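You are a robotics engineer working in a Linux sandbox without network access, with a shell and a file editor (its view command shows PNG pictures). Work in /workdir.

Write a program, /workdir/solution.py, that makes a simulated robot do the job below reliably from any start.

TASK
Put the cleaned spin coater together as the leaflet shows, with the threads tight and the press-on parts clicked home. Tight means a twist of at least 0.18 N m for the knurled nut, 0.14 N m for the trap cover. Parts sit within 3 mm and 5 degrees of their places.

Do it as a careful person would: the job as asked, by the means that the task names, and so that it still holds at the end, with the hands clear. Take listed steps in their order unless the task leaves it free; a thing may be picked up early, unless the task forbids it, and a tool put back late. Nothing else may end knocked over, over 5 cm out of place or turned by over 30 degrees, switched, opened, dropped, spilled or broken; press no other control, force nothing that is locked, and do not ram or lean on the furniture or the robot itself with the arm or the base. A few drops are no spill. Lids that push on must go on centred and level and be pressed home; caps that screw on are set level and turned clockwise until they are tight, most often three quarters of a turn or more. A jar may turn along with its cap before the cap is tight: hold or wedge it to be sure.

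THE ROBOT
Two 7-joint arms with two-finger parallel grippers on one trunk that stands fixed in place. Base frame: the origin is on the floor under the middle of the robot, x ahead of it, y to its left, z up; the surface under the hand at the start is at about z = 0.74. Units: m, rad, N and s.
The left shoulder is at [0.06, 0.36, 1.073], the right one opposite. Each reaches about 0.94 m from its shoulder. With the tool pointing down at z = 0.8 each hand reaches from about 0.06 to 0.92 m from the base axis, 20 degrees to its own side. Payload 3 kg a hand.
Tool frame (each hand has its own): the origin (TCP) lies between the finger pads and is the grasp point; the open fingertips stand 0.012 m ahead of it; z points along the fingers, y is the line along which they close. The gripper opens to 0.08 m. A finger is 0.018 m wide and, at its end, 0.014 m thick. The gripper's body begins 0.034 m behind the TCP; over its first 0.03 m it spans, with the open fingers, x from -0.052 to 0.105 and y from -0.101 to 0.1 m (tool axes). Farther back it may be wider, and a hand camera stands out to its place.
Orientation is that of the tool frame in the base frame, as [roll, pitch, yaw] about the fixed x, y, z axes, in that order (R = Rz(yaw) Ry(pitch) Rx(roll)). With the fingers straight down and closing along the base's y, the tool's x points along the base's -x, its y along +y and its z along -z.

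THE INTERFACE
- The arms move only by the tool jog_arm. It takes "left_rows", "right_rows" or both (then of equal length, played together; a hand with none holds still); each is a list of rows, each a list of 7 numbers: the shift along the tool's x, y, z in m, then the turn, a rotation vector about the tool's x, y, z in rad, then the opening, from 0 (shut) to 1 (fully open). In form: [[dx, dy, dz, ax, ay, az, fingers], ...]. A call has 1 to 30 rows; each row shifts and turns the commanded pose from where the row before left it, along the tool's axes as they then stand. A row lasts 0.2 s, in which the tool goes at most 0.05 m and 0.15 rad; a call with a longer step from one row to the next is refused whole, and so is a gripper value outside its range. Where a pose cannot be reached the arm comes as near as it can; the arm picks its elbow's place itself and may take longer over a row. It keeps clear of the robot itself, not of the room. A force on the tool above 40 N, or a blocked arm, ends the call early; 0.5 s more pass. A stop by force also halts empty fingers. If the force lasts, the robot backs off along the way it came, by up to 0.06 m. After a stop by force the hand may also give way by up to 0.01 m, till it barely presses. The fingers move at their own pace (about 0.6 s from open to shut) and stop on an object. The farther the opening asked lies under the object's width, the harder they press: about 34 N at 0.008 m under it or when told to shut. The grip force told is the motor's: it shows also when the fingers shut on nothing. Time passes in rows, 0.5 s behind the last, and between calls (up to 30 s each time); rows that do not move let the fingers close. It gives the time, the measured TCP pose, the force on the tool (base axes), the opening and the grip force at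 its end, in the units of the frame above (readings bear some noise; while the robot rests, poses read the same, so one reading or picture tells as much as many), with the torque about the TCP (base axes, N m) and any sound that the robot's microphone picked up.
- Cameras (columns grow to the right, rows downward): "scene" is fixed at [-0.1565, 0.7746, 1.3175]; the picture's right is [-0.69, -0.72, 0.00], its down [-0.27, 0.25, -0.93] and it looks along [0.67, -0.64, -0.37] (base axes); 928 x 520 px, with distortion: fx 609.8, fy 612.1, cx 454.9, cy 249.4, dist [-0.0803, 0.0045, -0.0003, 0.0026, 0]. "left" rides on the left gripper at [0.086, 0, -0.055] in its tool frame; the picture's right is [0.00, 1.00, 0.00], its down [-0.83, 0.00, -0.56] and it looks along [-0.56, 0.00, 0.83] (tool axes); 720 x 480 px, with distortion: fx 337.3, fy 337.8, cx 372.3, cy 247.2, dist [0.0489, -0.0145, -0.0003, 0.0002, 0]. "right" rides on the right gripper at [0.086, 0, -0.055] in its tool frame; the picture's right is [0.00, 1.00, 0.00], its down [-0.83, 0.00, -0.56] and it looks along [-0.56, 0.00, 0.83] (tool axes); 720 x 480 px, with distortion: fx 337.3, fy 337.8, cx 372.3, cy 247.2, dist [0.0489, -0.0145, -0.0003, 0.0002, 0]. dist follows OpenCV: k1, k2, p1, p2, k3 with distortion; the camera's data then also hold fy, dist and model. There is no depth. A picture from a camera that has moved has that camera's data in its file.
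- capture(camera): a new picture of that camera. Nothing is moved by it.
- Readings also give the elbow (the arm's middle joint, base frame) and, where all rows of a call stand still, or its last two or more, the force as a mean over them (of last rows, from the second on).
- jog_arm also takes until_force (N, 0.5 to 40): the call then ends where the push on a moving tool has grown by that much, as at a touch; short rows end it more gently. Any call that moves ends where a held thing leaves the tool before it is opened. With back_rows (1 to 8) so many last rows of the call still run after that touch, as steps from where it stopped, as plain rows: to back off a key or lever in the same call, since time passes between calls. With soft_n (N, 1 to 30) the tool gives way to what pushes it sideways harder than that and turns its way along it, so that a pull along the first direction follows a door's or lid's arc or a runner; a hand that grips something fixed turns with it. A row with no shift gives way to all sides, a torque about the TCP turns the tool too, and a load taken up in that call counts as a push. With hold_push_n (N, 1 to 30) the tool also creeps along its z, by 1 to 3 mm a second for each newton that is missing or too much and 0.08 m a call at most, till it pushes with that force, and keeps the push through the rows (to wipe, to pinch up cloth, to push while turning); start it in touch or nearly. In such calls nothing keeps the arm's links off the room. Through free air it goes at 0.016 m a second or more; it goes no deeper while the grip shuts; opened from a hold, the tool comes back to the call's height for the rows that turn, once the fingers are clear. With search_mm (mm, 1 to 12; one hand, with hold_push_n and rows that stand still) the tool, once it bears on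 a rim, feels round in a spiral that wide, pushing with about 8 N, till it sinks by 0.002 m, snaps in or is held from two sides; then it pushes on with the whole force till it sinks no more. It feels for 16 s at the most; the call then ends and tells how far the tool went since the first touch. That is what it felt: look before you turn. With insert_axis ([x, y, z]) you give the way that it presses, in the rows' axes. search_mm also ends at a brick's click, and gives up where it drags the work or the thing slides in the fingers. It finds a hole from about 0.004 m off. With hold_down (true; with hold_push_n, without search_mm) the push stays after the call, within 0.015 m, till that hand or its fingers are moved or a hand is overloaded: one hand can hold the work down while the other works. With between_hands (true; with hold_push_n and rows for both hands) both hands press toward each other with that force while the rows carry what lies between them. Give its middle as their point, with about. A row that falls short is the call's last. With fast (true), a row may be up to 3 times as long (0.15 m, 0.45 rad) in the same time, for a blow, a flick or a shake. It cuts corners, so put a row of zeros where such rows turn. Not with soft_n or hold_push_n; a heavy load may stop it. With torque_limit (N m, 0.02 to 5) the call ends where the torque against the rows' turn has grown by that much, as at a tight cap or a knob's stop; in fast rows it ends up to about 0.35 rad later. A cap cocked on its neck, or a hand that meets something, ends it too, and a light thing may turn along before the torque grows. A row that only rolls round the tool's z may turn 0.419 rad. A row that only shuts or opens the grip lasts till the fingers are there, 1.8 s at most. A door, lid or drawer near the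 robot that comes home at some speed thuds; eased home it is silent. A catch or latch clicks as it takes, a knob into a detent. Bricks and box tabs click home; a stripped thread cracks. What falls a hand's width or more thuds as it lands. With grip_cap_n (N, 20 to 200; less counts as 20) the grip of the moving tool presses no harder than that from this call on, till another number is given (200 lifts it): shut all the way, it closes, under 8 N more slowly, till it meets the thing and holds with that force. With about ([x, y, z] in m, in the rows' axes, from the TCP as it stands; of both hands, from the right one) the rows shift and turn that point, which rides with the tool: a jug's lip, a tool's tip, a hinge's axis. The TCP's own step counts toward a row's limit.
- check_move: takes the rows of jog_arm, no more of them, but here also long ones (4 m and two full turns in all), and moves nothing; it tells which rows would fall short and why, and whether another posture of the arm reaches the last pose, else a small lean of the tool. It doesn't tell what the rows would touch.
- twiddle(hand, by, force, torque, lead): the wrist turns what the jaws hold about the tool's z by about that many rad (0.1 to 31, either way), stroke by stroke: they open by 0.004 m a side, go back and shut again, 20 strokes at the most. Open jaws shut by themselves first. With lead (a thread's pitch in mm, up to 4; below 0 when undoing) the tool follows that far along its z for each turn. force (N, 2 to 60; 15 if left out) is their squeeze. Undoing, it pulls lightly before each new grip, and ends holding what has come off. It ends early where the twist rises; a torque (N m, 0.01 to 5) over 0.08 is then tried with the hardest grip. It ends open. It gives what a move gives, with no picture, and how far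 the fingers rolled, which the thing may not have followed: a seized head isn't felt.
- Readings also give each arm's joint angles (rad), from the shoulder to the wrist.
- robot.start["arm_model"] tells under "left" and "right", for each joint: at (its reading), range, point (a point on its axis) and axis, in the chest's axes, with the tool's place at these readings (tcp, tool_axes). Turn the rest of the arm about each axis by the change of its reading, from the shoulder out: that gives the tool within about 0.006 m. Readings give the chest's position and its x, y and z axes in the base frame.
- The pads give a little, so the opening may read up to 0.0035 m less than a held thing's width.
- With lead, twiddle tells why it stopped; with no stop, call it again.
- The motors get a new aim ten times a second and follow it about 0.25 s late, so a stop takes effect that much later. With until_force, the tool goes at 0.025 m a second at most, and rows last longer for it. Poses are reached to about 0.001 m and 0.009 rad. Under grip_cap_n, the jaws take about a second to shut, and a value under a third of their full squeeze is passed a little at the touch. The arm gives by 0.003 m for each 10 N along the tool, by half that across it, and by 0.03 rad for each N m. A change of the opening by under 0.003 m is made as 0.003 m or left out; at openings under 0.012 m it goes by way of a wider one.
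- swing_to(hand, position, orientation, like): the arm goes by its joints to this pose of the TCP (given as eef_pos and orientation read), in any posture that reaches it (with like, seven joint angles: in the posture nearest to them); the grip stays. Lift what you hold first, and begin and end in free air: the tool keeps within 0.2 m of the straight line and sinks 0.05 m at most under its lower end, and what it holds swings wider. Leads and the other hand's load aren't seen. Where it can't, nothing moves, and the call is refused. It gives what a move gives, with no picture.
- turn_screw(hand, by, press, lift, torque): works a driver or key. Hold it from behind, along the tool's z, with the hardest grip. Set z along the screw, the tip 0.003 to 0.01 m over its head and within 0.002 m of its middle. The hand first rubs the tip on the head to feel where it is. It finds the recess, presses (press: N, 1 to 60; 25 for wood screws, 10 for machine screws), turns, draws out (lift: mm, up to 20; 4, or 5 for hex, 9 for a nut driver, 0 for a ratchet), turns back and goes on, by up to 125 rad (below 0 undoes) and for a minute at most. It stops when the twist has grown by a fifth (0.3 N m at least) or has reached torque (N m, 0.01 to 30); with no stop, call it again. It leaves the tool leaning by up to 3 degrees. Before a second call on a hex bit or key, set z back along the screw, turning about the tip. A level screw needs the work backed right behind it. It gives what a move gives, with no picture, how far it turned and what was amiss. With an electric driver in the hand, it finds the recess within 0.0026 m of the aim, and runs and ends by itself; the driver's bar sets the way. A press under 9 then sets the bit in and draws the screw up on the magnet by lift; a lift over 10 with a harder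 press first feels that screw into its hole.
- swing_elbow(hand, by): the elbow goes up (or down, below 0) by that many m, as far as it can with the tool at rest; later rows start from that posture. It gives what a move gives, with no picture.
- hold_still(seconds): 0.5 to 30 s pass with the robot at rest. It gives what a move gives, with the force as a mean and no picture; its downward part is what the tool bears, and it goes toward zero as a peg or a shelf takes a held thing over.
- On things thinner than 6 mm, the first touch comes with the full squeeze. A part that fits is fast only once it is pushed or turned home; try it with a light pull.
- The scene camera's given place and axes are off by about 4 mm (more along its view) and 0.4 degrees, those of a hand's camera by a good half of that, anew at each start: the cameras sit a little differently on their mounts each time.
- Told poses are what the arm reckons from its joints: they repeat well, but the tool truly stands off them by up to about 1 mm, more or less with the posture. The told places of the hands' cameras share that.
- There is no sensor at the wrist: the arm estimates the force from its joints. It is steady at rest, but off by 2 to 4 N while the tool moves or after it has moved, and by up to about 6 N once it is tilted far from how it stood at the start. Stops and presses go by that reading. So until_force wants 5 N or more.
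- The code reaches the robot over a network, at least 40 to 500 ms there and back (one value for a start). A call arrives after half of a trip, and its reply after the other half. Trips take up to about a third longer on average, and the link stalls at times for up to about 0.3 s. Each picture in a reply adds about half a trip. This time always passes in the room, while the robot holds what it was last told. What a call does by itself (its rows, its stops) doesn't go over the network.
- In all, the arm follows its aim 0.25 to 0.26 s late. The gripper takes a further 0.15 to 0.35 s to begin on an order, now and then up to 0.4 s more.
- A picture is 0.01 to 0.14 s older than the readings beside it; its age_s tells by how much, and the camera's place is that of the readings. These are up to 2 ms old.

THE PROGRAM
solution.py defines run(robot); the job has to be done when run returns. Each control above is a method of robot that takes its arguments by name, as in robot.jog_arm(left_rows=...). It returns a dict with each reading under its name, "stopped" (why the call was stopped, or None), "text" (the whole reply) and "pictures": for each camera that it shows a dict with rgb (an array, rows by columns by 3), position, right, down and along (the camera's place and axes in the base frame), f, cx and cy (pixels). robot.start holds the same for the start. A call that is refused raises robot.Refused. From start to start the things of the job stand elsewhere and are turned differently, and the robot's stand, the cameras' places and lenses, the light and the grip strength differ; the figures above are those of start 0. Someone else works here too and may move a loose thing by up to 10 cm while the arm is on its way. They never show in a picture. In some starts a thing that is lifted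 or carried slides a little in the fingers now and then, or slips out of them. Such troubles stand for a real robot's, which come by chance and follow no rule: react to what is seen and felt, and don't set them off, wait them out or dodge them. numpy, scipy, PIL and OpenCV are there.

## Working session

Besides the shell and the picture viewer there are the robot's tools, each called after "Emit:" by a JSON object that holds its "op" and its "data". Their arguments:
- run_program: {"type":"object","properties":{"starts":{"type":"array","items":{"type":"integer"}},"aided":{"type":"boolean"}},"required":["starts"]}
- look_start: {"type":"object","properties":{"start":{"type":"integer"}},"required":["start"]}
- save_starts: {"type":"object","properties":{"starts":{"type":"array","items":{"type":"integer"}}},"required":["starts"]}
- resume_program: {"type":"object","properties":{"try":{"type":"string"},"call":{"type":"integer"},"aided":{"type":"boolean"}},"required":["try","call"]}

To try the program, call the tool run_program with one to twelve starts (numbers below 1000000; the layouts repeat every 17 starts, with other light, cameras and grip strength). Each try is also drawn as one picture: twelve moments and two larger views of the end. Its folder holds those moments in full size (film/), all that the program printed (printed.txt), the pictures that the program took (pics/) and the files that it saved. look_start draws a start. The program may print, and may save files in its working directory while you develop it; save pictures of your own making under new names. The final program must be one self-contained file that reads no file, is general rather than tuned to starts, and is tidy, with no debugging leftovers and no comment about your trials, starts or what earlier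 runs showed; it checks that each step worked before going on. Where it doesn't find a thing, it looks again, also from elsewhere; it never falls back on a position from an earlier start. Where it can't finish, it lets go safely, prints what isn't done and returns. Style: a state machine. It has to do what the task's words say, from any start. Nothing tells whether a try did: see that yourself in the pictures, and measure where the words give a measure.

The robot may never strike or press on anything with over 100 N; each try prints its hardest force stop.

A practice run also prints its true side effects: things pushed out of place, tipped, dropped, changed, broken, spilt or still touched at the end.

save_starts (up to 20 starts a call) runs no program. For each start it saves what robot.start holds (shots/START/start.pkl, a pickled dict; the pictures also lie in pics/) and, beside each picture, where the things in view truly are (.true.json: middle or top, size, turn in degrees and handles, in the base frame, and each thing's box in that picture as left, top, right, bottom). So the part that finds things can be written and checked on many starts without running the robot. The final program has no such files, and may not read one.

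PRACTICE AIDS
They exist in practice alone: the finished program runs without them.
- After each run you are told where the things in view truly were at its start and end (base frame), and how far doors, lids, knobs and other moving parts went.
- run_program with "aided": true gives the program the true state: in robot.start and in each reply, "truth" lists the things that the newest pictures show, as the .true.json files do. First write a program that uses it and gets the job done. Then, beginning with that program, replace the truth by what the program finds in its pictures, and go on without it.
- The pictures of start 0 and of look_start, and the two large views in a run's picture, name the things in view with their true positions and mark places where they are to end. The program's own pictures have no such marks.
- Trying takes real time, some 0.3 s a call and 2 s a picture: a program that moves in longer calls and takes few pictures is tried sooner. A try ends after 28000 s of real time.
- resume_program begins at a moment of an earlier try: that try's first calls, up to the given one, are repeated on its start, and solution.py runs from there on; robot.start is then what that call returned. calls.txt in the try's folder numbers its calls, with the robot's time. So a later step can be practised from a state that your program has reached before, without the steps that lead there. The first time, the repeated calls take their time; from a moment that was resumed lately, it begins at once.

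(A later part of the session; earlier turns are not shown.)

```bash
cd /workdir && cat tmp/p1.py && cat devsrc/log.py && diff -r src_ctx8 src | head -400
```

```text
from dev import *
import sys
class R: pass
def setup(n):
    r=R(); r.start=pickle.load(open(f'shots/{n}/start.pkl','rb')); j=Job(r)
    Bp,O,F=pickle.load(open('tmp/layouts.pkl','rb'))[n]; b=j.bench
    b.base=Body(HOUSING+FIXTURES,Bp); b.surroundings=[Body({'L':LEAFLET,'S':STAND,'B':LINER_BOX}[k],p) for k,p in O]; b.loose={k:Body(PARTS[k].solids,p) for k,p in F.items()}
    if n==4: b.loose['syringe filter'].pose[2,3]+=.004
    setup.job=j
    return b,j.arms,j.planner
short=lambda k:k.split()[-1][:4]+k[0]*('chuck' in k)
def simulate(j):
    b,pl,arms=j.bench,j.planner,j.arms; t=time.time(); out=['over%.0f'%(pl.overreach(j.steps)*1e3)]
    while j.steps:
        t1=time.time()
        try: st=j.choose()
        except Setback: st=None
        part=j.part; k=part.name; s=short(k); t1=time.time()-t1; p=j.plan
        if st is None or st is State.FINISH: out.append(s+':NONE'+'<%.0fs>'%t1)
        elif st is State.SHOVE:
            j.shoves+=1; b.base=b.base.moved(frame(j.push.shift)); out.append('%s:SHOVE%s%s/%d<%.0fs>'%(s,j.push.arm.hand[0],np.rint(j.push.shift[:2]*1e3).astype(int),j.push.opening*1e3,t1)); continue
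        else:
            j.arm=p.arm; tool=p.pick.poses[0]; pose=squared(b.loose[k].pose)
            hold=inverse(tool)@pose
            if p.target is None:
                _,p=pl.meeting(p.arm,part,hold,p.width,{}); out.append(s+':HAND'); hold=inverse(p.pick.poses[0])@_.poses[0]@hold
            w=pl.placing(p.arm,part,hold,p.width,p.target); tl=round(np.degrees(np.arcsin(tool[2,0])))
            x='%s%s'%(p.arm.hand[0].upper(),('%+d'%tl if tl else '')+('w' if p.width<.005 else ''))
            low=min(p.pick.room,w.room if w else 0)<.0035
            if low: x+='(%.0f,%.0f)'%(p.pick.room*1e3,w.room*1e3 if w else -1)
            if part.pitch:
                q=max([round(float(q[2]),1) if q else 0 for q in (pl.strokes(a,part,b.goal(part)) for a in arms)])
                if q<1.5: x+='[%.1f]'%q
            if t1>15: x+='<%.0fs>'%t1
            if len(x)>5 or abs(tl)>25: out.append(s+':'+x)
            if not p.target.final:
                b.loose[k]=Body(part.solids,w.poses[0]@hold); out.append(s+'->%s'%b.loose[k].centre[:2]); continue
        del b.loose[k]; b.mounted[k]=part.home; j.steps.pop(0)
    return '%.0fs '%(time.time()-t)+' '.join(out)
if __name__=='__main__':
  for n in (map(int,sys.argv[1:]) if sys.argv[1:] else sorted(pickle.load(open('tmp/layouts.pkl','rb')))):
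    setup(n); print(n,simulate(setup.job),flush=True)


# ================= DEV ONLY =================
import time as _time, pickle as _pickle, traceback as _tb, sys as _sys, copy as _copy
np.set_printoptions(suppress=True, precision=1, linewidth=200)
_J = {}
def _L(*a):
    with open('log.txt', 'a') as f: print(*a, file=f)
def _clock():
    return max(a.reading.get('clock', 0) for a in _J['j'].arms)
_settle = settle
def settle(views, bodies, others, spreads, spans=None, pivot=None):
    m, s = _settle(views, bodies, others, spreads, spans, pivot)
    who = _sys._getframe(1).f_code.co_name
    if who not in ('examine', 'find_resting'):
        p = frame(bodies[0].centre) if pivot is None else pivot
        d = inverse(p) @ m @ p
        n = sum(len(x.points) for x in sights_of(views, [b.moved(m) for b in bodies], others))
        _L('    fit', who, 'd', d[:3, 3] * 1e3, 'deg', np.degrees(turn_vector(d[:3, :3])), 'sup %.2f n %d' % (s, n))
    return m, s
_play = Arm.play
def _p(self, rows, **o):
    h0 = len(self.heard); r = _play(self, rows, **o); j = _J['j']; hd = self.heard[h0:]
    if o or r or hd:
        extra = ''
        if j.hold is not None and j.bench.base is not None:
            extra = 'foot %.1f off %s' % (j.foot, ((j.held.pose - j.bench.goal(j.part))[:2, 3] * 1e3))
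        _L('    play', {k: v for k, v in o.items() if k != 'insert_axis'}, len(rows), extra, 'F', self.told('ft_force'), 'Mz %.2f' % self.told('torque')[2],
           'op %.1f' % (self.opening * 1e3), hd, (r or '')[:90].replace('stopped in ', '').replace('the force on the tool changed by as much as was asked', 'TOUCH'), '%.1f' % j.unscrewed if 'torque_limit' in o else '')
    return r
Arm.play = _p
_call = Arm.call
def _cl(self, control, **a):
    _J['calls'] = _J.get('calls', 0) + 1
    return _call(self, control, **a)
Arm.call = _cl
_fr = find_resting
def find_resting(views, part, spot, others, span):
    b, m = _fr(views, part, spot, others, span)
    if b is not None and (_J.get('state') == 'seek' or m > .15): _L('    rest', part.name, b.centre * 1e3, 'tilt %.0f like %.2f' % (np.degrees(angle_between(b.pose[:3, 2], UP)), m))
    return b, m
_check = Arm.check
def _c(self, stopped, goal):
    e = np.linalg.norm((self.pose - goal)[:3, 3]); a = np.linalg.norm(turn_vector(self.pose[:3, :3].T @ goal[:3, :3]))
    if e > .003 or a > .02: _L('    MOVE ERR %.1f mm %.0f mrad' % (e * 1e3, a * 1e3), _sys._getframe(1).f_code.co_name, self.told('joint angles'), self.reading['text'][:400].replace('\n', ' ') if e > .008 else '')
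    _check(self, stopped, goal)
Arm.check = _c
_swing = Arm.swing
def _sw(self, goal, posture):
    t = _clock(); q = self.told('joint angles'); h0 = len(self.heard)
    try: _swing(self, goal, posture)
    finally:
        d = np.abs(self.told('joint angles') - posture).max()
        if d > .3 or self.heard[h0:]: _L('    swing', 'dt %.1f dq %.1f off %.2f' % (_clock() - t, np.abs(q - posture).max(), d), q, self.told('joint angles'), posture, self.heard[h0:])
Arm.swing = _sw
_nt = Job.note
def _n2(self, s):
    _L('  !!NOTE', self.part.name if self.steps else '', _J['state'], s); return _nt(self, s)
Job.note = _n2
_look = Arm.look
def _lk(self):
    v = _look(self); j = _J['j']; _J['pics'] = _J.get('pics', 0) + 1
    _J.setdefault('meta', []).append(dict(n=_J['pics'], state=_J['state'], part=j.part.name if j.steps else None, tool=self.pose, opening=self.opening, hand=self.hand, mount=self.mount.copy(),
        hold=j.hold, base=j.bench.base and j.bench.base.pose, mounted=_copy.deepcopy(j.bench.mounted), loose={k: b.pose for k, b in j.bench.loose.items()}, truth=self.reading.get('truth'), surr=[({id(LEAFLET): 'L', id(STAND): 'S', id(LINER_BOX): 'B'}[id(b.solids)], b.pose) for b in j.bench.surroundings]))
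    tr = self.reading.get('truth')
    if tr and j.steps and _J['state'] not in ('survey', 'calibrate', 'seek'):
        tr = tr['things'] if isinstance(tr, dict) else tr
        t = [x for x in tr if x['name'] == {'lid': 'coater lid'}.get(j.part.name, j.part.name)]
        if t and j.hold is not None:
            sk = j.held; c = carry(sk.pose, (lambda q: (q.min(0) + q.max(0)) / 2)(Body(sk.solids, np.eye(4)).skin))
            _L('    truth-held', (np.array(t[0]['centre']) - c) * 1e3, 'tilt', t[0].get('tilt'))
    return v
Arm.look = _lk
def _wrap(name):
    f = getattr(Job, name)
    def g(self):
        _J['j'] = self; _J['state'] = name; t = _time.time()
        _L('%s %s t=%.0f call=%d pic=%d' % (name.upper(), self.part.name if self.steps else '', _clock(), _J.get('calls', 0), _J.get('pics', 0)))
        try: r = f(self)
        except (Setback, self.robot.Refused) as e: raise
        except Exception: _L(_tb.format_exc()); _pickle.dump(_J.get('meta'), open('meta.pkl', 'wb')); raise
        if name == 'choose' and r is State.APPROACH:
            p = self.plan; _L('    plan', p.arm.hand, 'tilt %.0f' % np.degrees(np.arcsin(p.pick.poses[0][2, 0])), 'room %.1f' % (p.pick.room * 1e3), self.part.name, 'final', p.target and p.target.final, 'q', p.pick.posture, 'cpu %.0f' % (_time.time() - t))
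        if name in ('grasp', 'take'): _L('    hold', self.hold[:3, 3] * 1e3, 'op %.1f' % (self.arm.opening * 1e3), 'gf', self.arm.told('gripper_force'))
        if name == 'choose' and r is State.SHOVE: _L('    shove', self.push.arm.hand, self.push.shift * 1e3, 'op', self.push.opening * 1e3, 'room %.1f' % (self.push.way.room * 1e3))
        if name == 'offer': _L('    meet', self.way.poses[0][:3, 3] * 1e3, self.way.poses[0][:3, 2] * 10, self.handover.pick.poses[0][:3, 2] * 10, 'final', self.handover.target.final, 'cpu %.0f' % (_time.time() - t))
        if name == 'bring': _L('    room %.1f' % (self.way.room * 1e3), 'q', self.arm.told('joint angles'), 'planned', self.way.posture)
        if name == 'inspect' and self.bench.mounted:
            k = list(self.bench.mounted)[-1]; _L('    mounted', k, (self.bench.mounted[k] - PARTS[k].home)[:3, 3] * 1e3, '%.1f' % np.degrees(heading(self.bench.mounted[k])) if PARTS[k].offsets else '')
        if name == 'calibrate':
            for a in self.arms: _L('    mount', a.hand, a.mount[:3, 3] * 1e3, turn_vector(a.mount[:3, :3]) * 1e3)
        if name == 'find':
            import resource; _L('    rss', resource.getrusage(0).ru_maxrss // 1024, 'cpu %.0f' % _time.process_time())
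            _L('    missing', [p.name for p in self.steps if p.name not in self.bench.loose], len(self.bench.surroundings), 'base', self.bench.base.pose[:3, 3] * 1e3, '%.1f' % np.degrees(heading(self.bench.base.pose)))
        if name in ('finish', 'recover', 'choose'): _pickle.dump(_J.get('meta'), open('meta.pkl', 'wb'))
        return r
    setattr(Job, name, g)
for _s in State:
    if _s is not State.DONE: _wrap(_s.name.lower())
_pr = Arm.press
def _prs(self, force, depth):
    pl = self.play
    def play(rows, **o):
        r = pl(rows, **o); _L('      press', np.array(rows[0][:3]) * 1e3, 'z %.1f' % (self.pose[2, 3] * 1e3), 'F', self.told('ft_force'), self.heard); return r
    self.play = play
    try: _pr(self, force, depth)
    finally: del self.play
Arm.press = _prs
diff -r src_ctx8/d_arm.py src/d_arm.py
75c75
<     MARGINS = (0.2, 0.15, 0.2, 0.58, 0.2, 0.12, 0.25), (-0.2, -0.15, -0.2, -0.07, -0.2, -0.12, -0.25)
---
>     MARGINS = (0.2, 0.15, 0.2, 0.58, 0.2, 0.12, 0.4), (-0.2, -0.15, -0.2, -0.07, -0.2, -0.12, -0.35)
211,214c211,214
<     def feel(self, shift, force=8.0, step=5 * MM):
<         """Shifts the tool slowly; tells whether it met something on the way."""
<         goal = shifted(self.pose, shift)
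<         met = bool(self.play(self.rows([goal], step), until_force=force))
---
>     def feel(self, shift, force=8.0, step=5 * MM, via=()):
>         """Shifts the tool slowly, by way of some other shifts; tells whether it met something."""
>         *passed, goal = (shifted(self.pose, each) for each in (*via, shift))
>         met = bool(self.play(self.rows([*passed, goal], step), until_force=force))
diff -r src_ctx8/e_vision.py src/e_vision.py
102a103,104
>         if not (inside.any() and (around > inside).any()):
>             return 0.0, 0.0
104c106
<                       for mask in (inside, around - inside))
---
>                       for mask in (inside, around > inside))
diff -r src_ctx8/f_finder.py src/f_finder.py
97,99c97,102
<     def strays(self, size, last, count):
<         """The places in reach where edges crowd as on a thing of that size, near its last place first."""
<         crowding = cv2.GaussianBlur(self.plane(10 * MM)[..., 2], (0, 0), max(size / 4, 6 * MM) / self.CELL)
---
>     def strays(self, floor, area, size, near, count):
>         """The places on a floor where edges crowd as on a thing of that size, those near some points first.
> 
>         area(places) tells which places belong to the floor.
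>         """
>         crowding = cv2.GaussianBlur(self.plane(floor + 10 * MM)[..., 2], (0, 0), max(size / 4, 6 * MM) / self.CELL)
101,104c104,108
<         crowding = np.maximum(crowding - np.median(crowding[in_reach(places)]), 0) * in_reach(places)
<         if last is not None:
<             crowding /= np.maximum(np.linalg.norm(places - last[:2], axis=2) / 0.12, 1) ** 1.5
<         return [np.array([*place, TABLE]) for place, _ in self.peaks(crowding, max(size / 2, 18 * MM), count)]
---
>         inside, distances = area(places), np.inf
>         for point in near:
>             distances = np.minimum(distances, np.linalg.norm(places - point[:2], axis=2))
>         scores = (crowding - np.median(crowding[inside])) * inside / np.maximum(distances / 0.12, 1) ** 1.5
>         return [np.array([*place, TABLE + floor]) for place, _ in self.peaks(scores, max(size / 2, 18 * MM), count)]
215c219
< def find_leads(views, parts, lost, bench):
---
> def find_leads(views, parts, lost, bench, count):
218c222
<     `lost` tells for some of them where they were last.
---
>     `lost` tells for some of them where they were last. These may also have fallen on the base's deck.
221c225
<     sweep = Sweep(views, others) if parts else None
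---
>     table = Sweep(views, others) if parts else None
223,224c227,233
<         last = lost.get(part.name)
<         spots = sweep.strays(part.size, last, 6) + [last] * (last is not None)
---
>         last, offers = lost.get(part.name), []
>         if last is None:
>             spots = table.strays(0, in_reach, part.size, [body.ground for body in others], count)
>         else:
>             deck = Sweep(views, [Body(FIXTURES, bench.base.pose), *others[1:]])
>             spots = [last, *table.strays(0, in_reach, part.size, [last], count),
>                      *deck.strays(DECK * MM, bench.over_deck, part.size, [last], count // 3)]
226c235
<             spots += [body.ground for body in sweep.spot(part.solids, 2 * np.pi * bool(part.offsets), 2)]
---
>             spots += [body.ground for body in table.spot(part.solids, 2 * np.pi * bool(part.offsets), 2)]
230c239,240
<                 leads.append((merit, part, np.r_[body.ground[:2], spot[2]]))
---
>                 offers.append((merit, part, np.r_[body.ground[:2], spot[2]]))
>         leads += sorted(offers, key=lambda lead: -lead[0])[:5]
diff -r src_ctx8/g_planner.py src/g_planner.py
18c18,19
< # Ways to push the base, in its frame: where the fingers set out, their heading and their opening.
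---
> # Ways to slide the base, in its frame: where the fingers set out, their heading and their opening.
> # They push its walls, or pull it by the spindle's housing.
20,21c21
< SPINDLE_SHOVE = ((-20, 0, 80), 180, 22)
< SHORT_OF_TOUCH = 6 * MM
---
> SPINDLE_PULL = ((-45, 0, 79), 180, 46)
57a58,61
>     def over_deck(self, places):
>         local = (places[..., :2] - self.base.pose[:2, 3]) @ self.base.pose[:2, :2]
>         return (np.abs(local) < HOUSING[0].half[:2]).all(-1)
> 
92c96
<     """How to push the base along the table."""
---
>     """How to slide the base. The fingers set out `gap` short of it, or without a gap they grip it."""
96a101
>     gap: float
129c134
< def toppled_holds(part, pose, strict):
---
> def toppled_holds(part, pose, floor, strict):
131c136
<     tilt, holds = angle_between(pose[:3, 2], UP), []
---
>     tilt, holds = angle_between(pose[:3, 2], UP), [] if strict else endwise_holds(part, pose)
136c141
<         sunk = TABLE + SCANT - carry(pose @ tool, finger_points(2 * part.radius + SLACK))[:, 2].min()
---
>         sunk = floor + SCANT - carry(pose @ tool, finger_points(2 * part.radius + SLACK))[:, 2].min()
144a150,162
> def endwise_holds(part, pose):
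>     """Ways to pinch a lying part from end to end, for when there is no room at its sides."""
>     skin, along = Body(part.solids, pose).skin, unit(pose[:3, 2] * (1, 1, 0))
>     middle = (skin.min(0) + skin.max(0)) / 2
>     reach = (skin - middle) @ along
>     if abs(pose[2, 2]) > 0.5 or np.ptp(reach) > FULL_OPENING - SLACK:
>         return []
>     middle += (reach.min() + reach.max()) / 2 * along
>     return [((5 + abs(lean) / 10) * MM,
>              inverse(pose) @ frame(middle, tool_axes(np.arctan2(along[1], along[0]) + yaw, np.radians(lean))),
>              np.ptp(reach)) for yaw in (-np.pi / 2, np.pi / 2) for lean in LEANS]
> 
> 
244,246c262,264
<         pose = squared(body.pose)
<         for cost, tool, width in upright_holds(part) if stands(pose) else toppled_holds(part, pose, strict):
<             sunk = TABLE + SCANT - carry(pose @ tool, finger_points(width + SLACK))[:, 2].min()
---
>         pose, floor = squared(body.pose), TABLE + DECK * MM * (body.ground[2] > TABLE + 0.05)
>         for cost, tool, width in upright_holds(part) if stands(pose) else toppled_holds(part, pose, floor, strict):
>             sunk = floor + SCANT - carry(pose @ tool, finger_points(width + SLACK))[:, 2].min()
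249c267
<             if (carry(tools[0], PALM)[:, 2].min() > TABLE + TIGHT
---
>             if (carry(tools[0], PALM)[:, 2].min() > floor + TIGHT
344,345c362,365
<         """The part's next move on its way home."""
<         return self.fetching(part, active) or self.relay(part, active)
---
>         """The part's next move on its way home: a direct one, unless a detour leaves more room."""
>         direct = self.fetching(part, active)
>         detour = None if roomy(direct, TIGHT) else self.relay(part, active)
>         return detour if roomy(detour, TIGHT) else direct or detour
443c463
<         for shove in WALL_SHOVES + [SPINDLE_SHOVE] * (not self.bench.mounted):
---
>         for shove in WALL_SHOVES + [SPINDLE_PULL] * (not self.bench.mounted):
456c476
<         The way's poses: just short of touching, at the end, drawn back from there, and standing off.
---
>         The way's poses: at the outset, at the end, drawn back from there, and standing off.
458,461c478,480
<         (start, course, opening), base, offers = shove, self.bench.base, []
<         hand, fingers = hand_points(opening * MM), finger_points(opening * MM)
<         pushed, tools = Body(HOUSING if shove in WALL_SHOVES else FIXTURES[:1], base.pose), []
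<         for yaw, lean, aside in itertools.product((0, 180), LEANS, (0, -0.3, 0.3) if shove in WALL_SHOVES else (0,)):
---
>         (start, course, opening), base, tools, offers = shove, self.bench.base, [], []
>         hand, fingers, gap = hand_points(opening * MM), finger_points(opening * MM), 6 * MM * (shove in WALL_SHOVES)
>         for yaw, lean, aside in itertools.product((0, 180), LEANS, (0, -0.3, 0.3) if gap else (0,)):
465c484
<             for _ in range(4):
---
>             for _ in range(4 if gap else 0):
467c486
<                 tool = shifted(tool, (clearance(low, [pushed]) - SHORT_OF_TOUCH) * unit(shift))
---
>                 tool = shifted(tool, (clearance(low, [Body(HOUSING, base.pose)]) - gap) * unit(shift))
482c501
<                     offers.append(Shove(arm, way, opening * MM, shift))
---
>                     offers.append(Shove(arm, way, opening * MM, gap, shift))
515,516c534,535
<     def viewpoints(self, spot):
<         """An arm, and its lookouts as low over the spot as it finds enough of them."""
---
>     def viewpoints(self, spot, tallest):
>         """An arm, and its lookouts as low over something that tall at the spot as it finds enough of them."""
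518c537,538
<         for height, arm in itertools.product((0.1, 0.14, 0.2, 0.27, HIGH - spot[2]), arms):
---
>         heights = np.maximum((0.1, 0.14, 0.2, 0.27, HIGH - spot[2]), tallest + 0.03)
>         for height, arm in itertools.product(heights, arms):
529c549
<         rolls = np.arange(arm.linkage.low[6] + 0.2, arm.linkage.high[6] - 0.2, pace)
---
>         rolls = np.arange(arm.linkage.low[6] + 0.1, arm.linkage.high[6] - 0.1, pace)
diff -r src_ctx8/h_job.py src/h_job.py
11c11
< MOST_SHOVES = 5
---
> MOST_SHOVES = 6
131c131
<         self.leads = find_leads(self.views, self.missing(), self.lost, bench)
---
>         self.leads = find_leads(self.views, self.missing(), self.lost, bench, 6 + 4 * self.setbacks[self.part.name])
138c138
<         views = self.look_round(*self.planner.viewpoints(spot))
---
>         views = self.look_round(*self.planner.viewpoints(spot, max(part.size for part in self.missing())))
210a211
>         """The fingers rise a little as they slide the base, which takes weight off its feet."""
218c219
<         start = bench.base.pose @ start
---
>         start, touch = bench.base.pose @ start, push.gap * course
220c221,223
<         pushed, distance = -np.inf, np.linalg.norm(push.shift)
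---
>         if not push.gap:
>             arm.shut()
>         pushed, distance, rise = 0.0, np.linalg.norm(push.shift), (8 if push.gap else 3) * MM
222,224c225,229
<             stopped = arm.feel((start - arm.pose)[:3, 3] + (distance + SHORT_OF_TOUCH) * course, 36)
<             before, pushed = pushed, (arm.pose - start)[:3, 3] @ course - SHORT_OF_TOUCH
<             if not stopped or pushed > distance - 5 * MM or pushed < before + 2 * MM:
---
>             stopped = arm.feel(touch + (distance - pushed) * course + rise * UP, 36,
>                                via=(touch, touch + (5 * course + 3 * UP) * MM))
>             before, pushed = pushed, max((arm.pose - start)[:3, 3] @ course - push.gap, 0)
>             arm.move(shifted(start, pushed * course + touch), shifted(start, pushed * course))
>             if not stopped or pushed > distance - 8 * MM or pushed < before + 2 * MM:
226,227c231,232
<         bench.base = bench.base.moved(frame(max(pushed, 0) * course))
<         arm.move(shifted(arm.pose, -SHORT_OF_TOUCH * course))
---
>         bench.base = bench.base.moved(frame(pushed * course))
>         arm.open(push.opening)
```

```bash
cd /workdir && (timeout 560 python3 tmp/p1.py 10 11 12 13 > tmp/p1a.txt 2>&1 & timeout 560 python3 tmp/p1.py 14 15 16 3 > tmp/p1b.txt 2>&1; wait); cat tmp/p1a.txt tmp/p1b.txt
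```

```text
10 82s over0 syri:HAND syri:L-25<50s>
11 27s over0
12 102s over0 syri:HAND syri:L<74s>
13 24s over0
14 30s over0
15 97s over0 syri:HAND syri:R<69s>
16 28s over0
3 78s over174 bowl:SHOVEr[-155   41]/46<2s> lid:SHOVEr[-20 -77]/80<5s> jar->[ 0.4  -0.22] cap->[ 0.4  -0.22] cove:L+15[0.8] cove->[ 0.4  -0.22] cove:R[0.8] chucs->[ 0.4  -0.22] chucm->[ 0.4  -0.22] slee:L+45
```

```bash
cd /workdir && cat src/h_job.py
```

```text
# --------------------------------------------------------------------------------------
# The job, as a state machine
# --------------------------------------------------------------------------------------

STATIONS = [(0.34, 0.58), (0.53, 0.58), (0.72, 0.58), (0.74, 0.34), (0.72, 0.10),
            (0.53, 0.10), (0.53, 0.34), (0.34, 0.10), (0.34, 0.34)]
STATION_SHIFTS = [(0, 0), (0.04, -0.06), (-0.03, 0.06)]
MOST_SETBACKS, MOST_PLANS = 7, 14   # for one part
MOST_SHOVES = 6
SEEN, FAINT = 0.38, 0.28            # the support from which on a thing counts as seen, or just barely


class State(Enum):
    SURVEY = auto()      # picture the table and find the base
    CALIBRATE = auto()   # learn how the cameras sit on the hands
    FIND = auto()        # find the loose parts in those pictures
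    SEEK = auto()        # look from near for a part that lies, has toppled or was moved
    CHOOSE = auto()      # plan the leaflet's next step
    SHOVE = auto()       # push the base to where there is reach and room
    APPROACH = auto()    # look at the part from near
    GRASP = auto()
    OFFER = auto()       # hold a toppled part out to the other hand
    TAKE = auto()        # take it by its top with that hand
    BRING = auto()       # bring it over its place and look at both
    INSERT = auto()
    RELEASE = auto()
    PRESS = auto()       # press it home with the fingertips if it has not clicked in the grip
    INSPECT = auto()
    SCREW = auto()
    RECOVER = auto()
    FINISH = auto()
    DONE = auto()


class Job:
    """Each state is a method that does one step, checks it and returns the next state."""

    def __init__(self, robot):
        reading = dict(robot.start)
        self.robot = robot
        self.arms = [Arm(robot, "left", reading), Arm(robot, "right", reading)]
        self.bench = Bench()
        self.planner = Planner(self.bench, self.arms)
        self.steps = list(PARTS.values())   # what is still to be done, in the leaflet's order
        self.part = self.steps[0]           # the part in hand, or about to be
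        self.arm = self.arms[1]             # the arm at work; the other one is parked
        self.setbacks, self.plans = Counter(), Counter()
        self.surveys = self.shoves = 0
        self.failed = None                  # the state of the last setback since the last survey
        self.calibrated = False
        self.views = []
        self.lost = {}                      # where parts were before they went missing
        self.leads = []                     # where they may be now
        self.push = self.plan = self.handover = self.way = None
        self.hold = None                    # the part's pose in the tool, while it is held
        self.unscrewed = 0.0                # rad that a threaded part is still to be turned

    @property
    def held(self):
        return Body(self.part.solids, self.arm.pose @ self.hold)

    @property
    def foot(self):
        """The height of the held part's foot over the table, in mm."""
        return (self.held.pose[2, 3] - self.bench.base.pose[2, 3]) / MM

    def run(self, state=State.SURVEY):
        while state is not State.DONE:
            try:
                state = getattr(self, state.name.lower())()
            except (Setback, self.robot.Refused) as setback:
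                hopeless, self.failed = self.note(setback) > MOST_SETBACKS + 2, state
                state = State.DONE if state is State.FINISH else State.FINISH if hopeless else State.RECOVER
        left = ", ".join(part.name for part in self.steps)
        print(f"Not done: {left}." if left else "The spin coater is put together.")

    def note(self, setback):
        """Reports a setback; tells how many the present part has had."""
        print(f"{self.part.name}: {setback}")
        self.setbacks[self.part.name] += 1
        return self.setbacks[self.part.name]

    # ---- Knowing the table

    def survey(self):
        shift = STATION_SHIFTS[self.surveys % len(STATION_SHIFTS)]
        self.surveys += 1
        self.views, self.failed = [], None
        for arm in sorted(self.arms, key=lambda arm: arm is self.arm):
            self.park(self.take_turn(arm))
            for x, y in np.add(STATIONS, shift):
                self.planner.travel(arm, frame((x, arm.side * y, HIGH), DOWN))
                self.views.append(arm.look())
        if self.bench.base is None or self.refit_base(self.views, spans=freedom(14, 14, yaw=8)) < SEEN:
            base = find_base(self.views, Sweep(self.views))
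            if base is None:
                raise Setback("the base was not found")
            self.bench.base = base
        return State.FIND if self.calibrated else State.CALIBRATE

    def calibrate(self):
        bench = self.bench
        far = {arm: [view for view in self.views if view.arm is arm] for arm in self.arms}
        for arm in self.arms:
            bench.base, _ = fit_camera(arm, far[arm], bench.base)
        bench.surroundings = find_surroundings(self.views, Sweep(self.views), bench.base)
        over_post = carry(bench.base.pose, np.array([*POST, 255]) * MM)
        for arm in self.arms[::-1]:
            near = self.look_round(arm, self.planner.lookouts(arm, over_post))
            bench.base, share = fit_camera(arm, far[arm] + near, bench.base)
            if share < SEEN:
                raise Setback("the base does not show where it was found")
        self.calibrated = True
        return State.FIND

    def find(self):
        bench, sweep = self.bench, Sweep(self.views)
        bench.surroundings = find_surroundings(self.views, sweep, bench.base)
        last, bench.loose = bench.loose, {}
        for name, body in last.items():
            fitted, share, _ = examine(self.views, body, bench.obstacles())
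            if share > 0.35 and name != self.part.name:
                bench.loose[name] = fitted
            else:
                self.lost[name] = body.ground
        unknown = [part for part in self.missing() if part.name not in self.lost and stands(part.stances[0])]
        bench.loose |= find_upright(self.views, sweep, unknown, bench)
        del sweep
        self.leads = find_leads(self.views, self.missing(), self.lost, bench, 6 + 4 * self.setbacks[self.part.name])
        return State.SEEK

    def seek(self):
        if not self.leads:
            return State.CHOOSE
        spot, others, offers = self.leads[0][1], self.bench.obstacles(), []
        views = self.look_round(*self.planner.viewpoints(spot, max(part.size for part in self.missing())))
        for part, its_spot in self.leads:
            if np.linalg.norm(its_spot - spot) < 0.02 and part not in (offer[1] for offer in offers):
                body, merit = find_resting(views, part, its_spot, others, 6)
                offers.append((merit + 0.1 * np.log(part.size) if merit > FAINT else -np.inf, part, body))
        merit, part, body = max(offers, key=lambda offer: offer[0])
        self.leads = [lead for lead in self.leads if np.linalg.norm(lead[1] - spot) >= 0.02]
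        if np.isfinite(merit):
            self.leads = [lead for lead in self.leads if lead[0] is not part]
            if part.tube and part.name in self.lost:
                body = min(body, end_for_end(part, body),
                           key=lambda way: np.linalg.norm(way.pose[:3, 3] - self.lost[part.name]))
            self.bench.loose[part.name] = body
        return State.SEEK

    def missing(self):
        return [part for part in self.steps if part.name not in self.bench.mounted | self.bench.loose]

    def look_round(self, arm, lookouts):
        views = []
        for pose, posture in lookouts:
            self.planner.travel(self.take_turn(arm), pose, posture)
            views.append(arm.look())
        return views

    def refit_base(self, views, hiding=(), spans=freedom(3, 3)):
        """Fits the base with all that is on it to the views; tells how well they bear it out."""
        self.bench.base.pose[2, 3] = TABLE
        bodies = self.bench.assembly()
        pivot = frame(self.bench.goal(self.part)[:3, 3])
        motion, share = settle(views, bodies, hiding, freedom(2, 2, 0.5, yaw=0.5), spans, pivot)
        if share > SEEN:
            self.bench.base = self.bench.base.moved(motion)
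        return share

    def check_base(self, view, hiding=()):
        if self.refit_base([view], hiding) < SEEN:
            raise Setback("the base does not show where it was")

    def refit(self, body, views, others, span=0.0, rise=0.0):
        """The body, which stands on something level, fitted to the views, and its support."""
        turning = lies(body.pose) or isinstance(body.solids[0], Block)
        motion, share = settle(views, [body], others, freedom(2, 2, rise, yaw=2 * turning),
                               freedom(span, span, yaw=3 * turning) if span else None)
        return body.moved(motion), share

    # ---- Making ready for the next step

    def choose(self):
        if not self.steps:
            return State.FINISH
        planner, self.part = self.planner, self.steps[0]
        part, may_shove = self.part, self.shoves < MOST_SHOVES
        self.plans[part.name] += 1
        if self.plans[part.name] > MOST_PLANS or self.setbacks[part.name] >= MOST_SETBACKS:
            return State.FINISH
        if part.name in self.bench.mounted:
            return State.SCREW
        if part.name not in self.bench.loose:
            raise Setback("it was not found")
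        self.push = may_shove and planner.drawing_near(self.steps)
        if not self.push:
            self.plan = planner.moving(part, self.arm)
            if not roomy(self.plan, TIGHT):
                if clearing := planner.clearing(part, self.arm):
                    self.part, self.plan = clearing
                else:
                    self.push = may_shove and planner.making_room(part, self.steps)
        if not self.push and not self.plan:
            raise Setback("there is no way to take it")
        return State.SHOVE if self.push else State.APPROACH

    def shove(self):
        """The fingers rise a little as they slide the base, which takes weight off its feet."""
        push, bench = self.push, self.bench
        arm, course = self.take_turn(push.arm), unit(push.shift)
        start = inverse(bench.base.pose) @ push.way.poses[0]
        self.shoves += 1
        arm.ask_opening(push.opening)
        self.planner.travel(arm, push.way.poses[-1], push.way.posture)
        self.check_base(arm.look())
        start, touch = bench.base.pose @ start, push.gap * course
        arm.close_in(start)
        if not push.gap:
            arm.shut()
        pushed, distance, rise = 0.0, np.linalg.norm(push.shift), (8 if push.gap else 3) * MM
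        for _ in range(15):
            stopped = arm.feel(touch + (distance - pushed) * course + rise * UP, 36,
                               via=(touch, touch + (5 * course + 3 * UP) * MM))
            before, pushed = pushed, max((arm.pose - start)[:3, 3] @ course - push.gap, 0)
            arm.move(shifted(start, pushed * course + touch), shifted(start, pushed * course))
            if not stopped or pushed > distance - 8 * MM or pushed < before + 2 * MM:
                break
        bench.base = bench.base.moved(frame(pushed * course))
        arm.open(push.opening)
        arm.move(back(arm.pose, STANDOFF), step=0.02)
        return State.SURVEY

    # ---- Fetching a part

    def approach(self):
        name, pick = self.part.name, self.plan.pick
        arm = self.take_turn(self.plan.arm)
        arm.ask_opening(self.plan.width + SLACK)
        self.planner.travel(arm, pick.poses[-1], pick.posture)
        self.views = [arm.look()]
        expected, others = self.bench.loose[name], self.bench.obstacles(name)
        body, share = self.refit(expected, self.views, others, span=8)
        if name in self.lost and not self.part.tube:
            flipped, _ = self.refit(end_for_end(self.part, body), self.views, others, span=2)
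            body, share = likelier(self.views, [body, flipped], others)
        if share < SEEN:
            raise Setback("it is not where it was seen")
        self.bench.loose[name] = body
        if np.linalg.norm((body.pose - expected.pose)[:3, 3]) > 5 * MM:
            return State.CHOOSE
        pick.poses = body.pose @ inverse(expected.pose) @ pick.poses
        return State.GRASP

    def grasp(self):
        arm, name = self.arm, self.part.name
        others = self.bench.obstacles(name)
        arm.close_in(self.plan.pick.poses[0])
        self.views.append(arm.look())
        body, share = self.refit(self.bench.loose[name], self.views, others, rise=0.7)
        if min(share, support(sights_of(self.views[-1:], [body], others))) < FAINT:
            raise Setback("it does not lie between the fingers")
        self.bench.loose[name] = body
        arm.shut()
        if not arm.grips(self.plan.width):
            raise Setback("the fingers did not close on it")
        body, _ = self.refit(body, [arm.look()], others, span=2)
        self.hold = inverse(arm.pose) @ squared(body.pose)
        arm.move(shifted(arm.pose, 0.06 * UP), step=0.02)
        return State.BRING if self.plan.target else State.OFFER

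    def offer(self):
        arm, part, width = self.arm, self.part, self.plan.width
        self.check_grip()
        self.has_slid(arm.look())
        self.way, self.handover = (self.planner.meeting(arm, part, self.hold, width, {})
                                   or self.planner.meeting(arm, part, self.hold, width, {}, SCANT) or (None, None))
        if self.way is None:
            raise Setback("it cannot be handed over as it is held")
        self.planner.travel(arm, self.way.poses[0], self.way.posture, Body(part.solids, self.hold).skin, part.name)
        if self.has_slid(arm.look()):
            return State.OFFER
        self.handover.pick.poses = arm.pose @ inverse(self.way.poses[0]) @ self.handover.pick.poses
        return State.TAKE

    def take(self):
        giver, taker, plan = self.arm, self.handover.arm, self.handover
        hold, views = inverse(plan.pick.poses[0]) @ self.held.pose, []
        taker.ask_opening(plan.width + SLACK)
        self.planner.travel(taker, plan.pick.poses[-1], plan.pick.posture, but=self.part.name)
        for distance in (0.06, 0.03, 0.03):
            views.append(taker.look())
            motion, share = settle(views, [self.held], [hand_body(giver.pose, giver.opening)],
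                                   freedom(1, 1, 1, pitch=1), freedom(2, 2, 2), giver.pose)
            if share > FAINT:
                self.hold = inverse(giver.pose) @ motion @ self.held.pose
            taker.move(back(self.held.pose @ inverse(hold), distance), step=0.02)
        taker.close_in(self.held.pose @ inverse(hold))
        taker.shut()
        if not taker.grips(plan.width):
            raise Setback("the second hand did not get it")
        giver.open(self.plan.width + RELEASE)
        self.arm, self.plan, self.hold = taker, plan, hold
        giver.move(back(giver.pose, 0.09), step=0.02)
        self.park(giver)
        return State.BRING

    def bring(self):
        arm, part, bench = self.arm, self.part, self.bench
        self.check_grip()
        self.way = self.planner.placing(arm, part, self.hold, self.plan.width, self.plan.target)
        if self.way is None:
            raise Setback("there is no way to put it in as it is held")
        self.planner.travel(arm, self.way.poses[-1], self.way.posture,
                            Body(part.solids, self.hold).skin, part.name)
        view = arm.look()
        if self.has_slid(view):
            return State.BRING
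        if self.plan.target.final:
            self.check_base(view, [self.held])
            if part.host:
                host, share = self.refit(bench.on_base(part.host), [view],
                                         [self.held, *bench.assembly(part.host)], span=4)
                if share > SEEN:
                    bench.mounted[part.host] = inverse(bench.base.pose) @ host.pose
        return State.INSERT

    def check_grip(self):
        if not self.arm.grips(self.plan.width):
            raise Setback("it has slipped out")

    def has_slid(self, view):
        """Whether the part has slid or swung in the fingers; if so, takes over how it lies now.

        The more a guess supposes, the better the picture has to bear it out.
        """
        across, _, along = self.hold[:3, 2]
        crosswise = abs(along) < 0.65
        pivot = view.tool @ frame(rotation=turn((0, 0 if crosswise else np.arctan(across / along), 0)))
        guesses = [(0.0, freedom(y=1, z=0.5), None),
                   (0.08, freedom(0.3 + crosswise, 0.5, 2, pitch=0.3), freedom(4 * crosswise, z=10)),
                   (0.19, freedom(0.3 + crosswise, 0.5, 2, pitch=2), freedom(4 * crosswise, z=10, pitch=16))]
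        fits = [settle([view], [self.held], [], spreads, spans, pivot) for _, spreads, spans in guesses]
        best = np.argmax([share - handicap for (_, share), (handicap, _, _) in zip(fits, guesses)])
        if best:
            self.hold = inverse(view.tool) @ fits[best][0] @ view.tool @ self.hold
        return bool(best)

    # ---- Putting it in its place

    def insert(self):
        arm, part, target = self.arm, self.part, self.plan.target
        goal = self.way.poses[0] @ self.hold
        if target.final:
            home = self.bench.goal(part)
            goal = upright(*home[:3, 3], heading(home if part.offsets else goal))
        tool = goal @ inverse(self.hold)
        arm.move(self.way.poses[1], shifted(tool, (target.depth + 0.025) * UP), step=0.02)
        for height in (0.012, 0.004):
            arm.move(shifted(arm.pose, (goal - self.held.pose)[:3, 3] + (target.depth + height) * UP))
        if not target.final:
            arm.feel(-0.016 * UP)
            return State.RELEASE
        arm.heard = ""
        for attempt in range(4):
            if attempt > (self.foot < part.mouth - 20):
                arm.search(10)
            arm.feel((part.rests - 7 - self.foot) * MM * UP, 14 if attempt else 8, step=2.5 * MM)
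            self.check_grip()
            doubt = np.clip((part.mouth - part.rests) / 3, 1.7, 5 if attempt > 1 else 1.7)
            if self.foot < part.rests + doubt:
                if part.clicks:
                    arm.press(28, (part.rests - part.seat + 2) * MM)
                aside = (self.bench.base.pose @ part.home - self.held.pose)[:3, 3] * (1, 1, 0)
                if part.host and np.linalg.norm(aside) > 1.2 * MM:
                    arm.feel(aside, step=MM)
                return State.RELEASE
        raise Setback("it does not go in")

    def release(self):
        arm, part = self.arm, self.part
        self.bench.loose[part.name] = self.held
        self.hold = None
        arm.open(self.plan.width + RELEASE)
        arm.move(back(arm.pose, 0.045), step=0.02)
        return State.PRESS if self.plan.target.final and part.clicks and "snap" not in arm.heard else State.INSPECT

    def press(self):
        arm, part = self.arm, self.part
        top = np.r_[self.bench.loose[part.name].pose[:2, 3], TABLE + part.rests * MM + part.height]
        fingers = carry(arm.pose, finger_points(0))
        tips = fingers[fingers[:, 2] < fingers[:, 2].min() + 1.5 * MM].mean(0)
        away, shift = arm.pose, top + 0.01 * UP - tips
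        raised, above = shifted(away, max(shift[2], 0) * UP), shifted(away, shift)
        arm.shut()
        arm.move(raised, above, step=0.02)
        arm.feel(-0.02 * UP)
        arm.press(33, 0.01)
        arm.move(above, raised, away, step=0.02)
        arm.open(self.plan.width + RELEASE)
        if "snap" not in arm.heard:
            raise Setback("it does not click home")
        return State.INSPECT

    def inspect(self):
        arm, part, bench = self.arm, self.part, self.bench
        left = bench.loose[part.name]
        if not self.plan.target.final:
            bench.loose[part.name] = left.moved(frame((TABLE - left.ground[2]) * UP))
            return State.SURVEY if self.failed else State.CHOOSE
        height = TABLE + (part.rests if part.pitch else part.seat) * MM
        left, views = Body(part.solids, upright(*left.pose[:2, 3], height, heading(left.pose))), []
        for lookout in [None, *self.planner.lookouts(arm, left.centre + 0.11 * UP)[:3]]:
            if lookout:
                self.planner.travel(arm, *lookout)
            views.append(arm.look())
            self.refit_base(views, [left])
            body, share = self.refit(left, views[-2:], bench.assembly(), span=5 if lookout else 3)
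            off = np.linalg.norm((body.pose - bench.base.pose @ part.home)[:2, 3])
            if share > SEEN and off < 3 * MM:
                break
        if share < SEEN:
            raise Setback("it does not show in its place")
        if off > 3 * MM and not part.clicks and self.setbacks[part.name] < 2:
            self.note("it sits off its place")
            bench.loose[part.name] = body
            return State.CHOOSE
        del bench.loose[part.name]
        bench.mounted[part.name] = inverse(bench.base.pose) @ body.pose
        if part.pitch:
            self.unscrewed = 2 * np.pi * (part.rests - part.seat) / part.pitch
        else:
            self.steps.pop(0)
        return State.CHOOSE

    def screw(self):
        part, bench = self.part, self.bench
        offers = [(*strokes, arm) for arm in self.arms
                  if (strokes := self.planner.strokes(arm, part, bench.goal(part)))]
        if not offers:
            raise Setback("there is no room to turn it")
        first, posture, longest, arm = max(offers, key=lambda offer: offer[2] + 0.5 * (offer[3] is self.arm))
        self.take_turn(arm).ask_opening(part.width * MM + SLACK)
        self.planner.travel(arm, back(first, STANDOFF), posture)
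        self.check_base(arm.look())
        self.unscrewed = max(self.unscrewed, 0)
        first[:3, 3] = bench.goal(part)[:3, 3] + part.grips[0] * MM * UP
        stops = 0
        while stops < (2 if self.unscrewed < 1 else 4):
            if self.unscrewed < -8:
                raise Setback("it does not get tight")
            stops = stops + 1 if self.stroke(first, longest) else stops * (self.unscrewed < 0)
        if self.unscrewed > 5:
            raise Setback("it binds before it is down")
        arm.move(back(arm.pose, 0.045), step=0.02)
        bench.mounted[part.name][2, 3] = part.home[2, 3]
        self.steps.pop(0)
        return State.CHOOSE

    def stroke(self, first, longest):
        """Takes the threaded part anew and turns it on, slowly near the end; tells whether it stopped.

        The twist asked for is well over the one needed, for its reading is rough. It is
        lowered where the count of turns shows that the fingers slip.
        """
        arm, part = self.arm, self.part
        tool = shifted(first, max(self.unscrewed, 0) / (2 * np.pi) * part.pitch * MM * UP)
        if arm.pose[2, 3] > tool[2, 3] + 0.01:
            arm.close_in(tool)
        arm.move(tool)
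        arm.shut()
        if not arm.grips(part.width * MM):
            raise Setback("the fingers did not close on it")
        angle, pace = (self.unscrewed - 2, 0.4) if self.unscrewed > 3 else (max(self.unscrewed, 0) + 0.7, 0.06)
        limit = float(np.interp(self.unscrewed, (-5, -2), (part.tight + 0.08, 0.4)))
        stopped, turned = arm.roll(min(angle, longest, 30 * pace), pace, torque_limit=limit)
        self.unscrewed -= turned
        arm.open(part.width * MM + SLACK)
        arm.roll(-max(turned, 0.01))
        return bool(stopped)

    # ---- Setbacks, and the end

    def recover(self):
        arm, part, failures = self.arm, self.part, self.setbacks[self.part.name]
        self.withdraw(self.planner.other(arm), 0.09)
        self.park(self.planner.other(arm))
        if self.hold is not None and arm.grips(self.plan.width):
            if self.failed is State.INSERT:
                arm.nudge(shifted(arm.pose, max(part.mouth + 30 - self.foot, 10) * MM * UP))
            if self.way is None or failures % 3 == 0:
                self.plan.target = self.planner.setting_down(arm, part, self.hold, self.plan.width) or self.plan.target
            return State.BRING if self.plan.target else State.OFFER
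        if self.hold is not None:
            self.note_drop()
        self.withdraw(arm, 0.04)
        if failures >= MOST_SETBACKS:
            return State.FINISH
        return State.INSPECT if self.failed is State.RELEASE else State.SURVEY

    def note_drop(self):
        """Takes the part that has slipped out to be straight below: where it was, in its place or on the table."""
        held, part, bench = self.held, self.part, self.bench
        if np.linalg.norm((held.pose - bench.loose[part.name].pose)[:2, 3]) > 0.01:
            home = np.linalg.norm((held.pose - bench.goal(part))[:2, 3]) < 0.01
            bench.loose[part.name] = held.moved(frame((TABLE + home * part.rests * MM - held.ground[2]) * UP))
        self.hold = None

    def finish(self):
        if self.hold is not None:
            self.arm.feel((TABLE - 5 * MM - self.held.ground[2]) * UP)
            self.withdraw(self.arm, 0.04)
        self.park(self.arm)
        return State.DONE

    def withdraw(self, arm, distance):
        """Opens the fingers and draws them out from among things."""
        if arm.asked == 0:
            arm.open(arm.opening + SLACK)
        if not self.is_parked(arm):
            arm.nudge(back(arm.pose, distance))

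    def take_turn(self, arm):
        """Makes this the arm at work, with the other one out of its way."""
        if arm is not self.arm:
            self.park(self.arm)
            self.arm = arm
        return arm

    def park(self, arm):
        if not self.is_parked(arm):
            self.planner.travel(arm, park_pose(arm.side))
        arm.open(FULL_OPENING)

    @staticmethod
    def is_parked(arm):
        return np.abs(arm.pose - park_pose(arm.side)).max() < 0.02


def run(robot):
    Job(robot).run()
```

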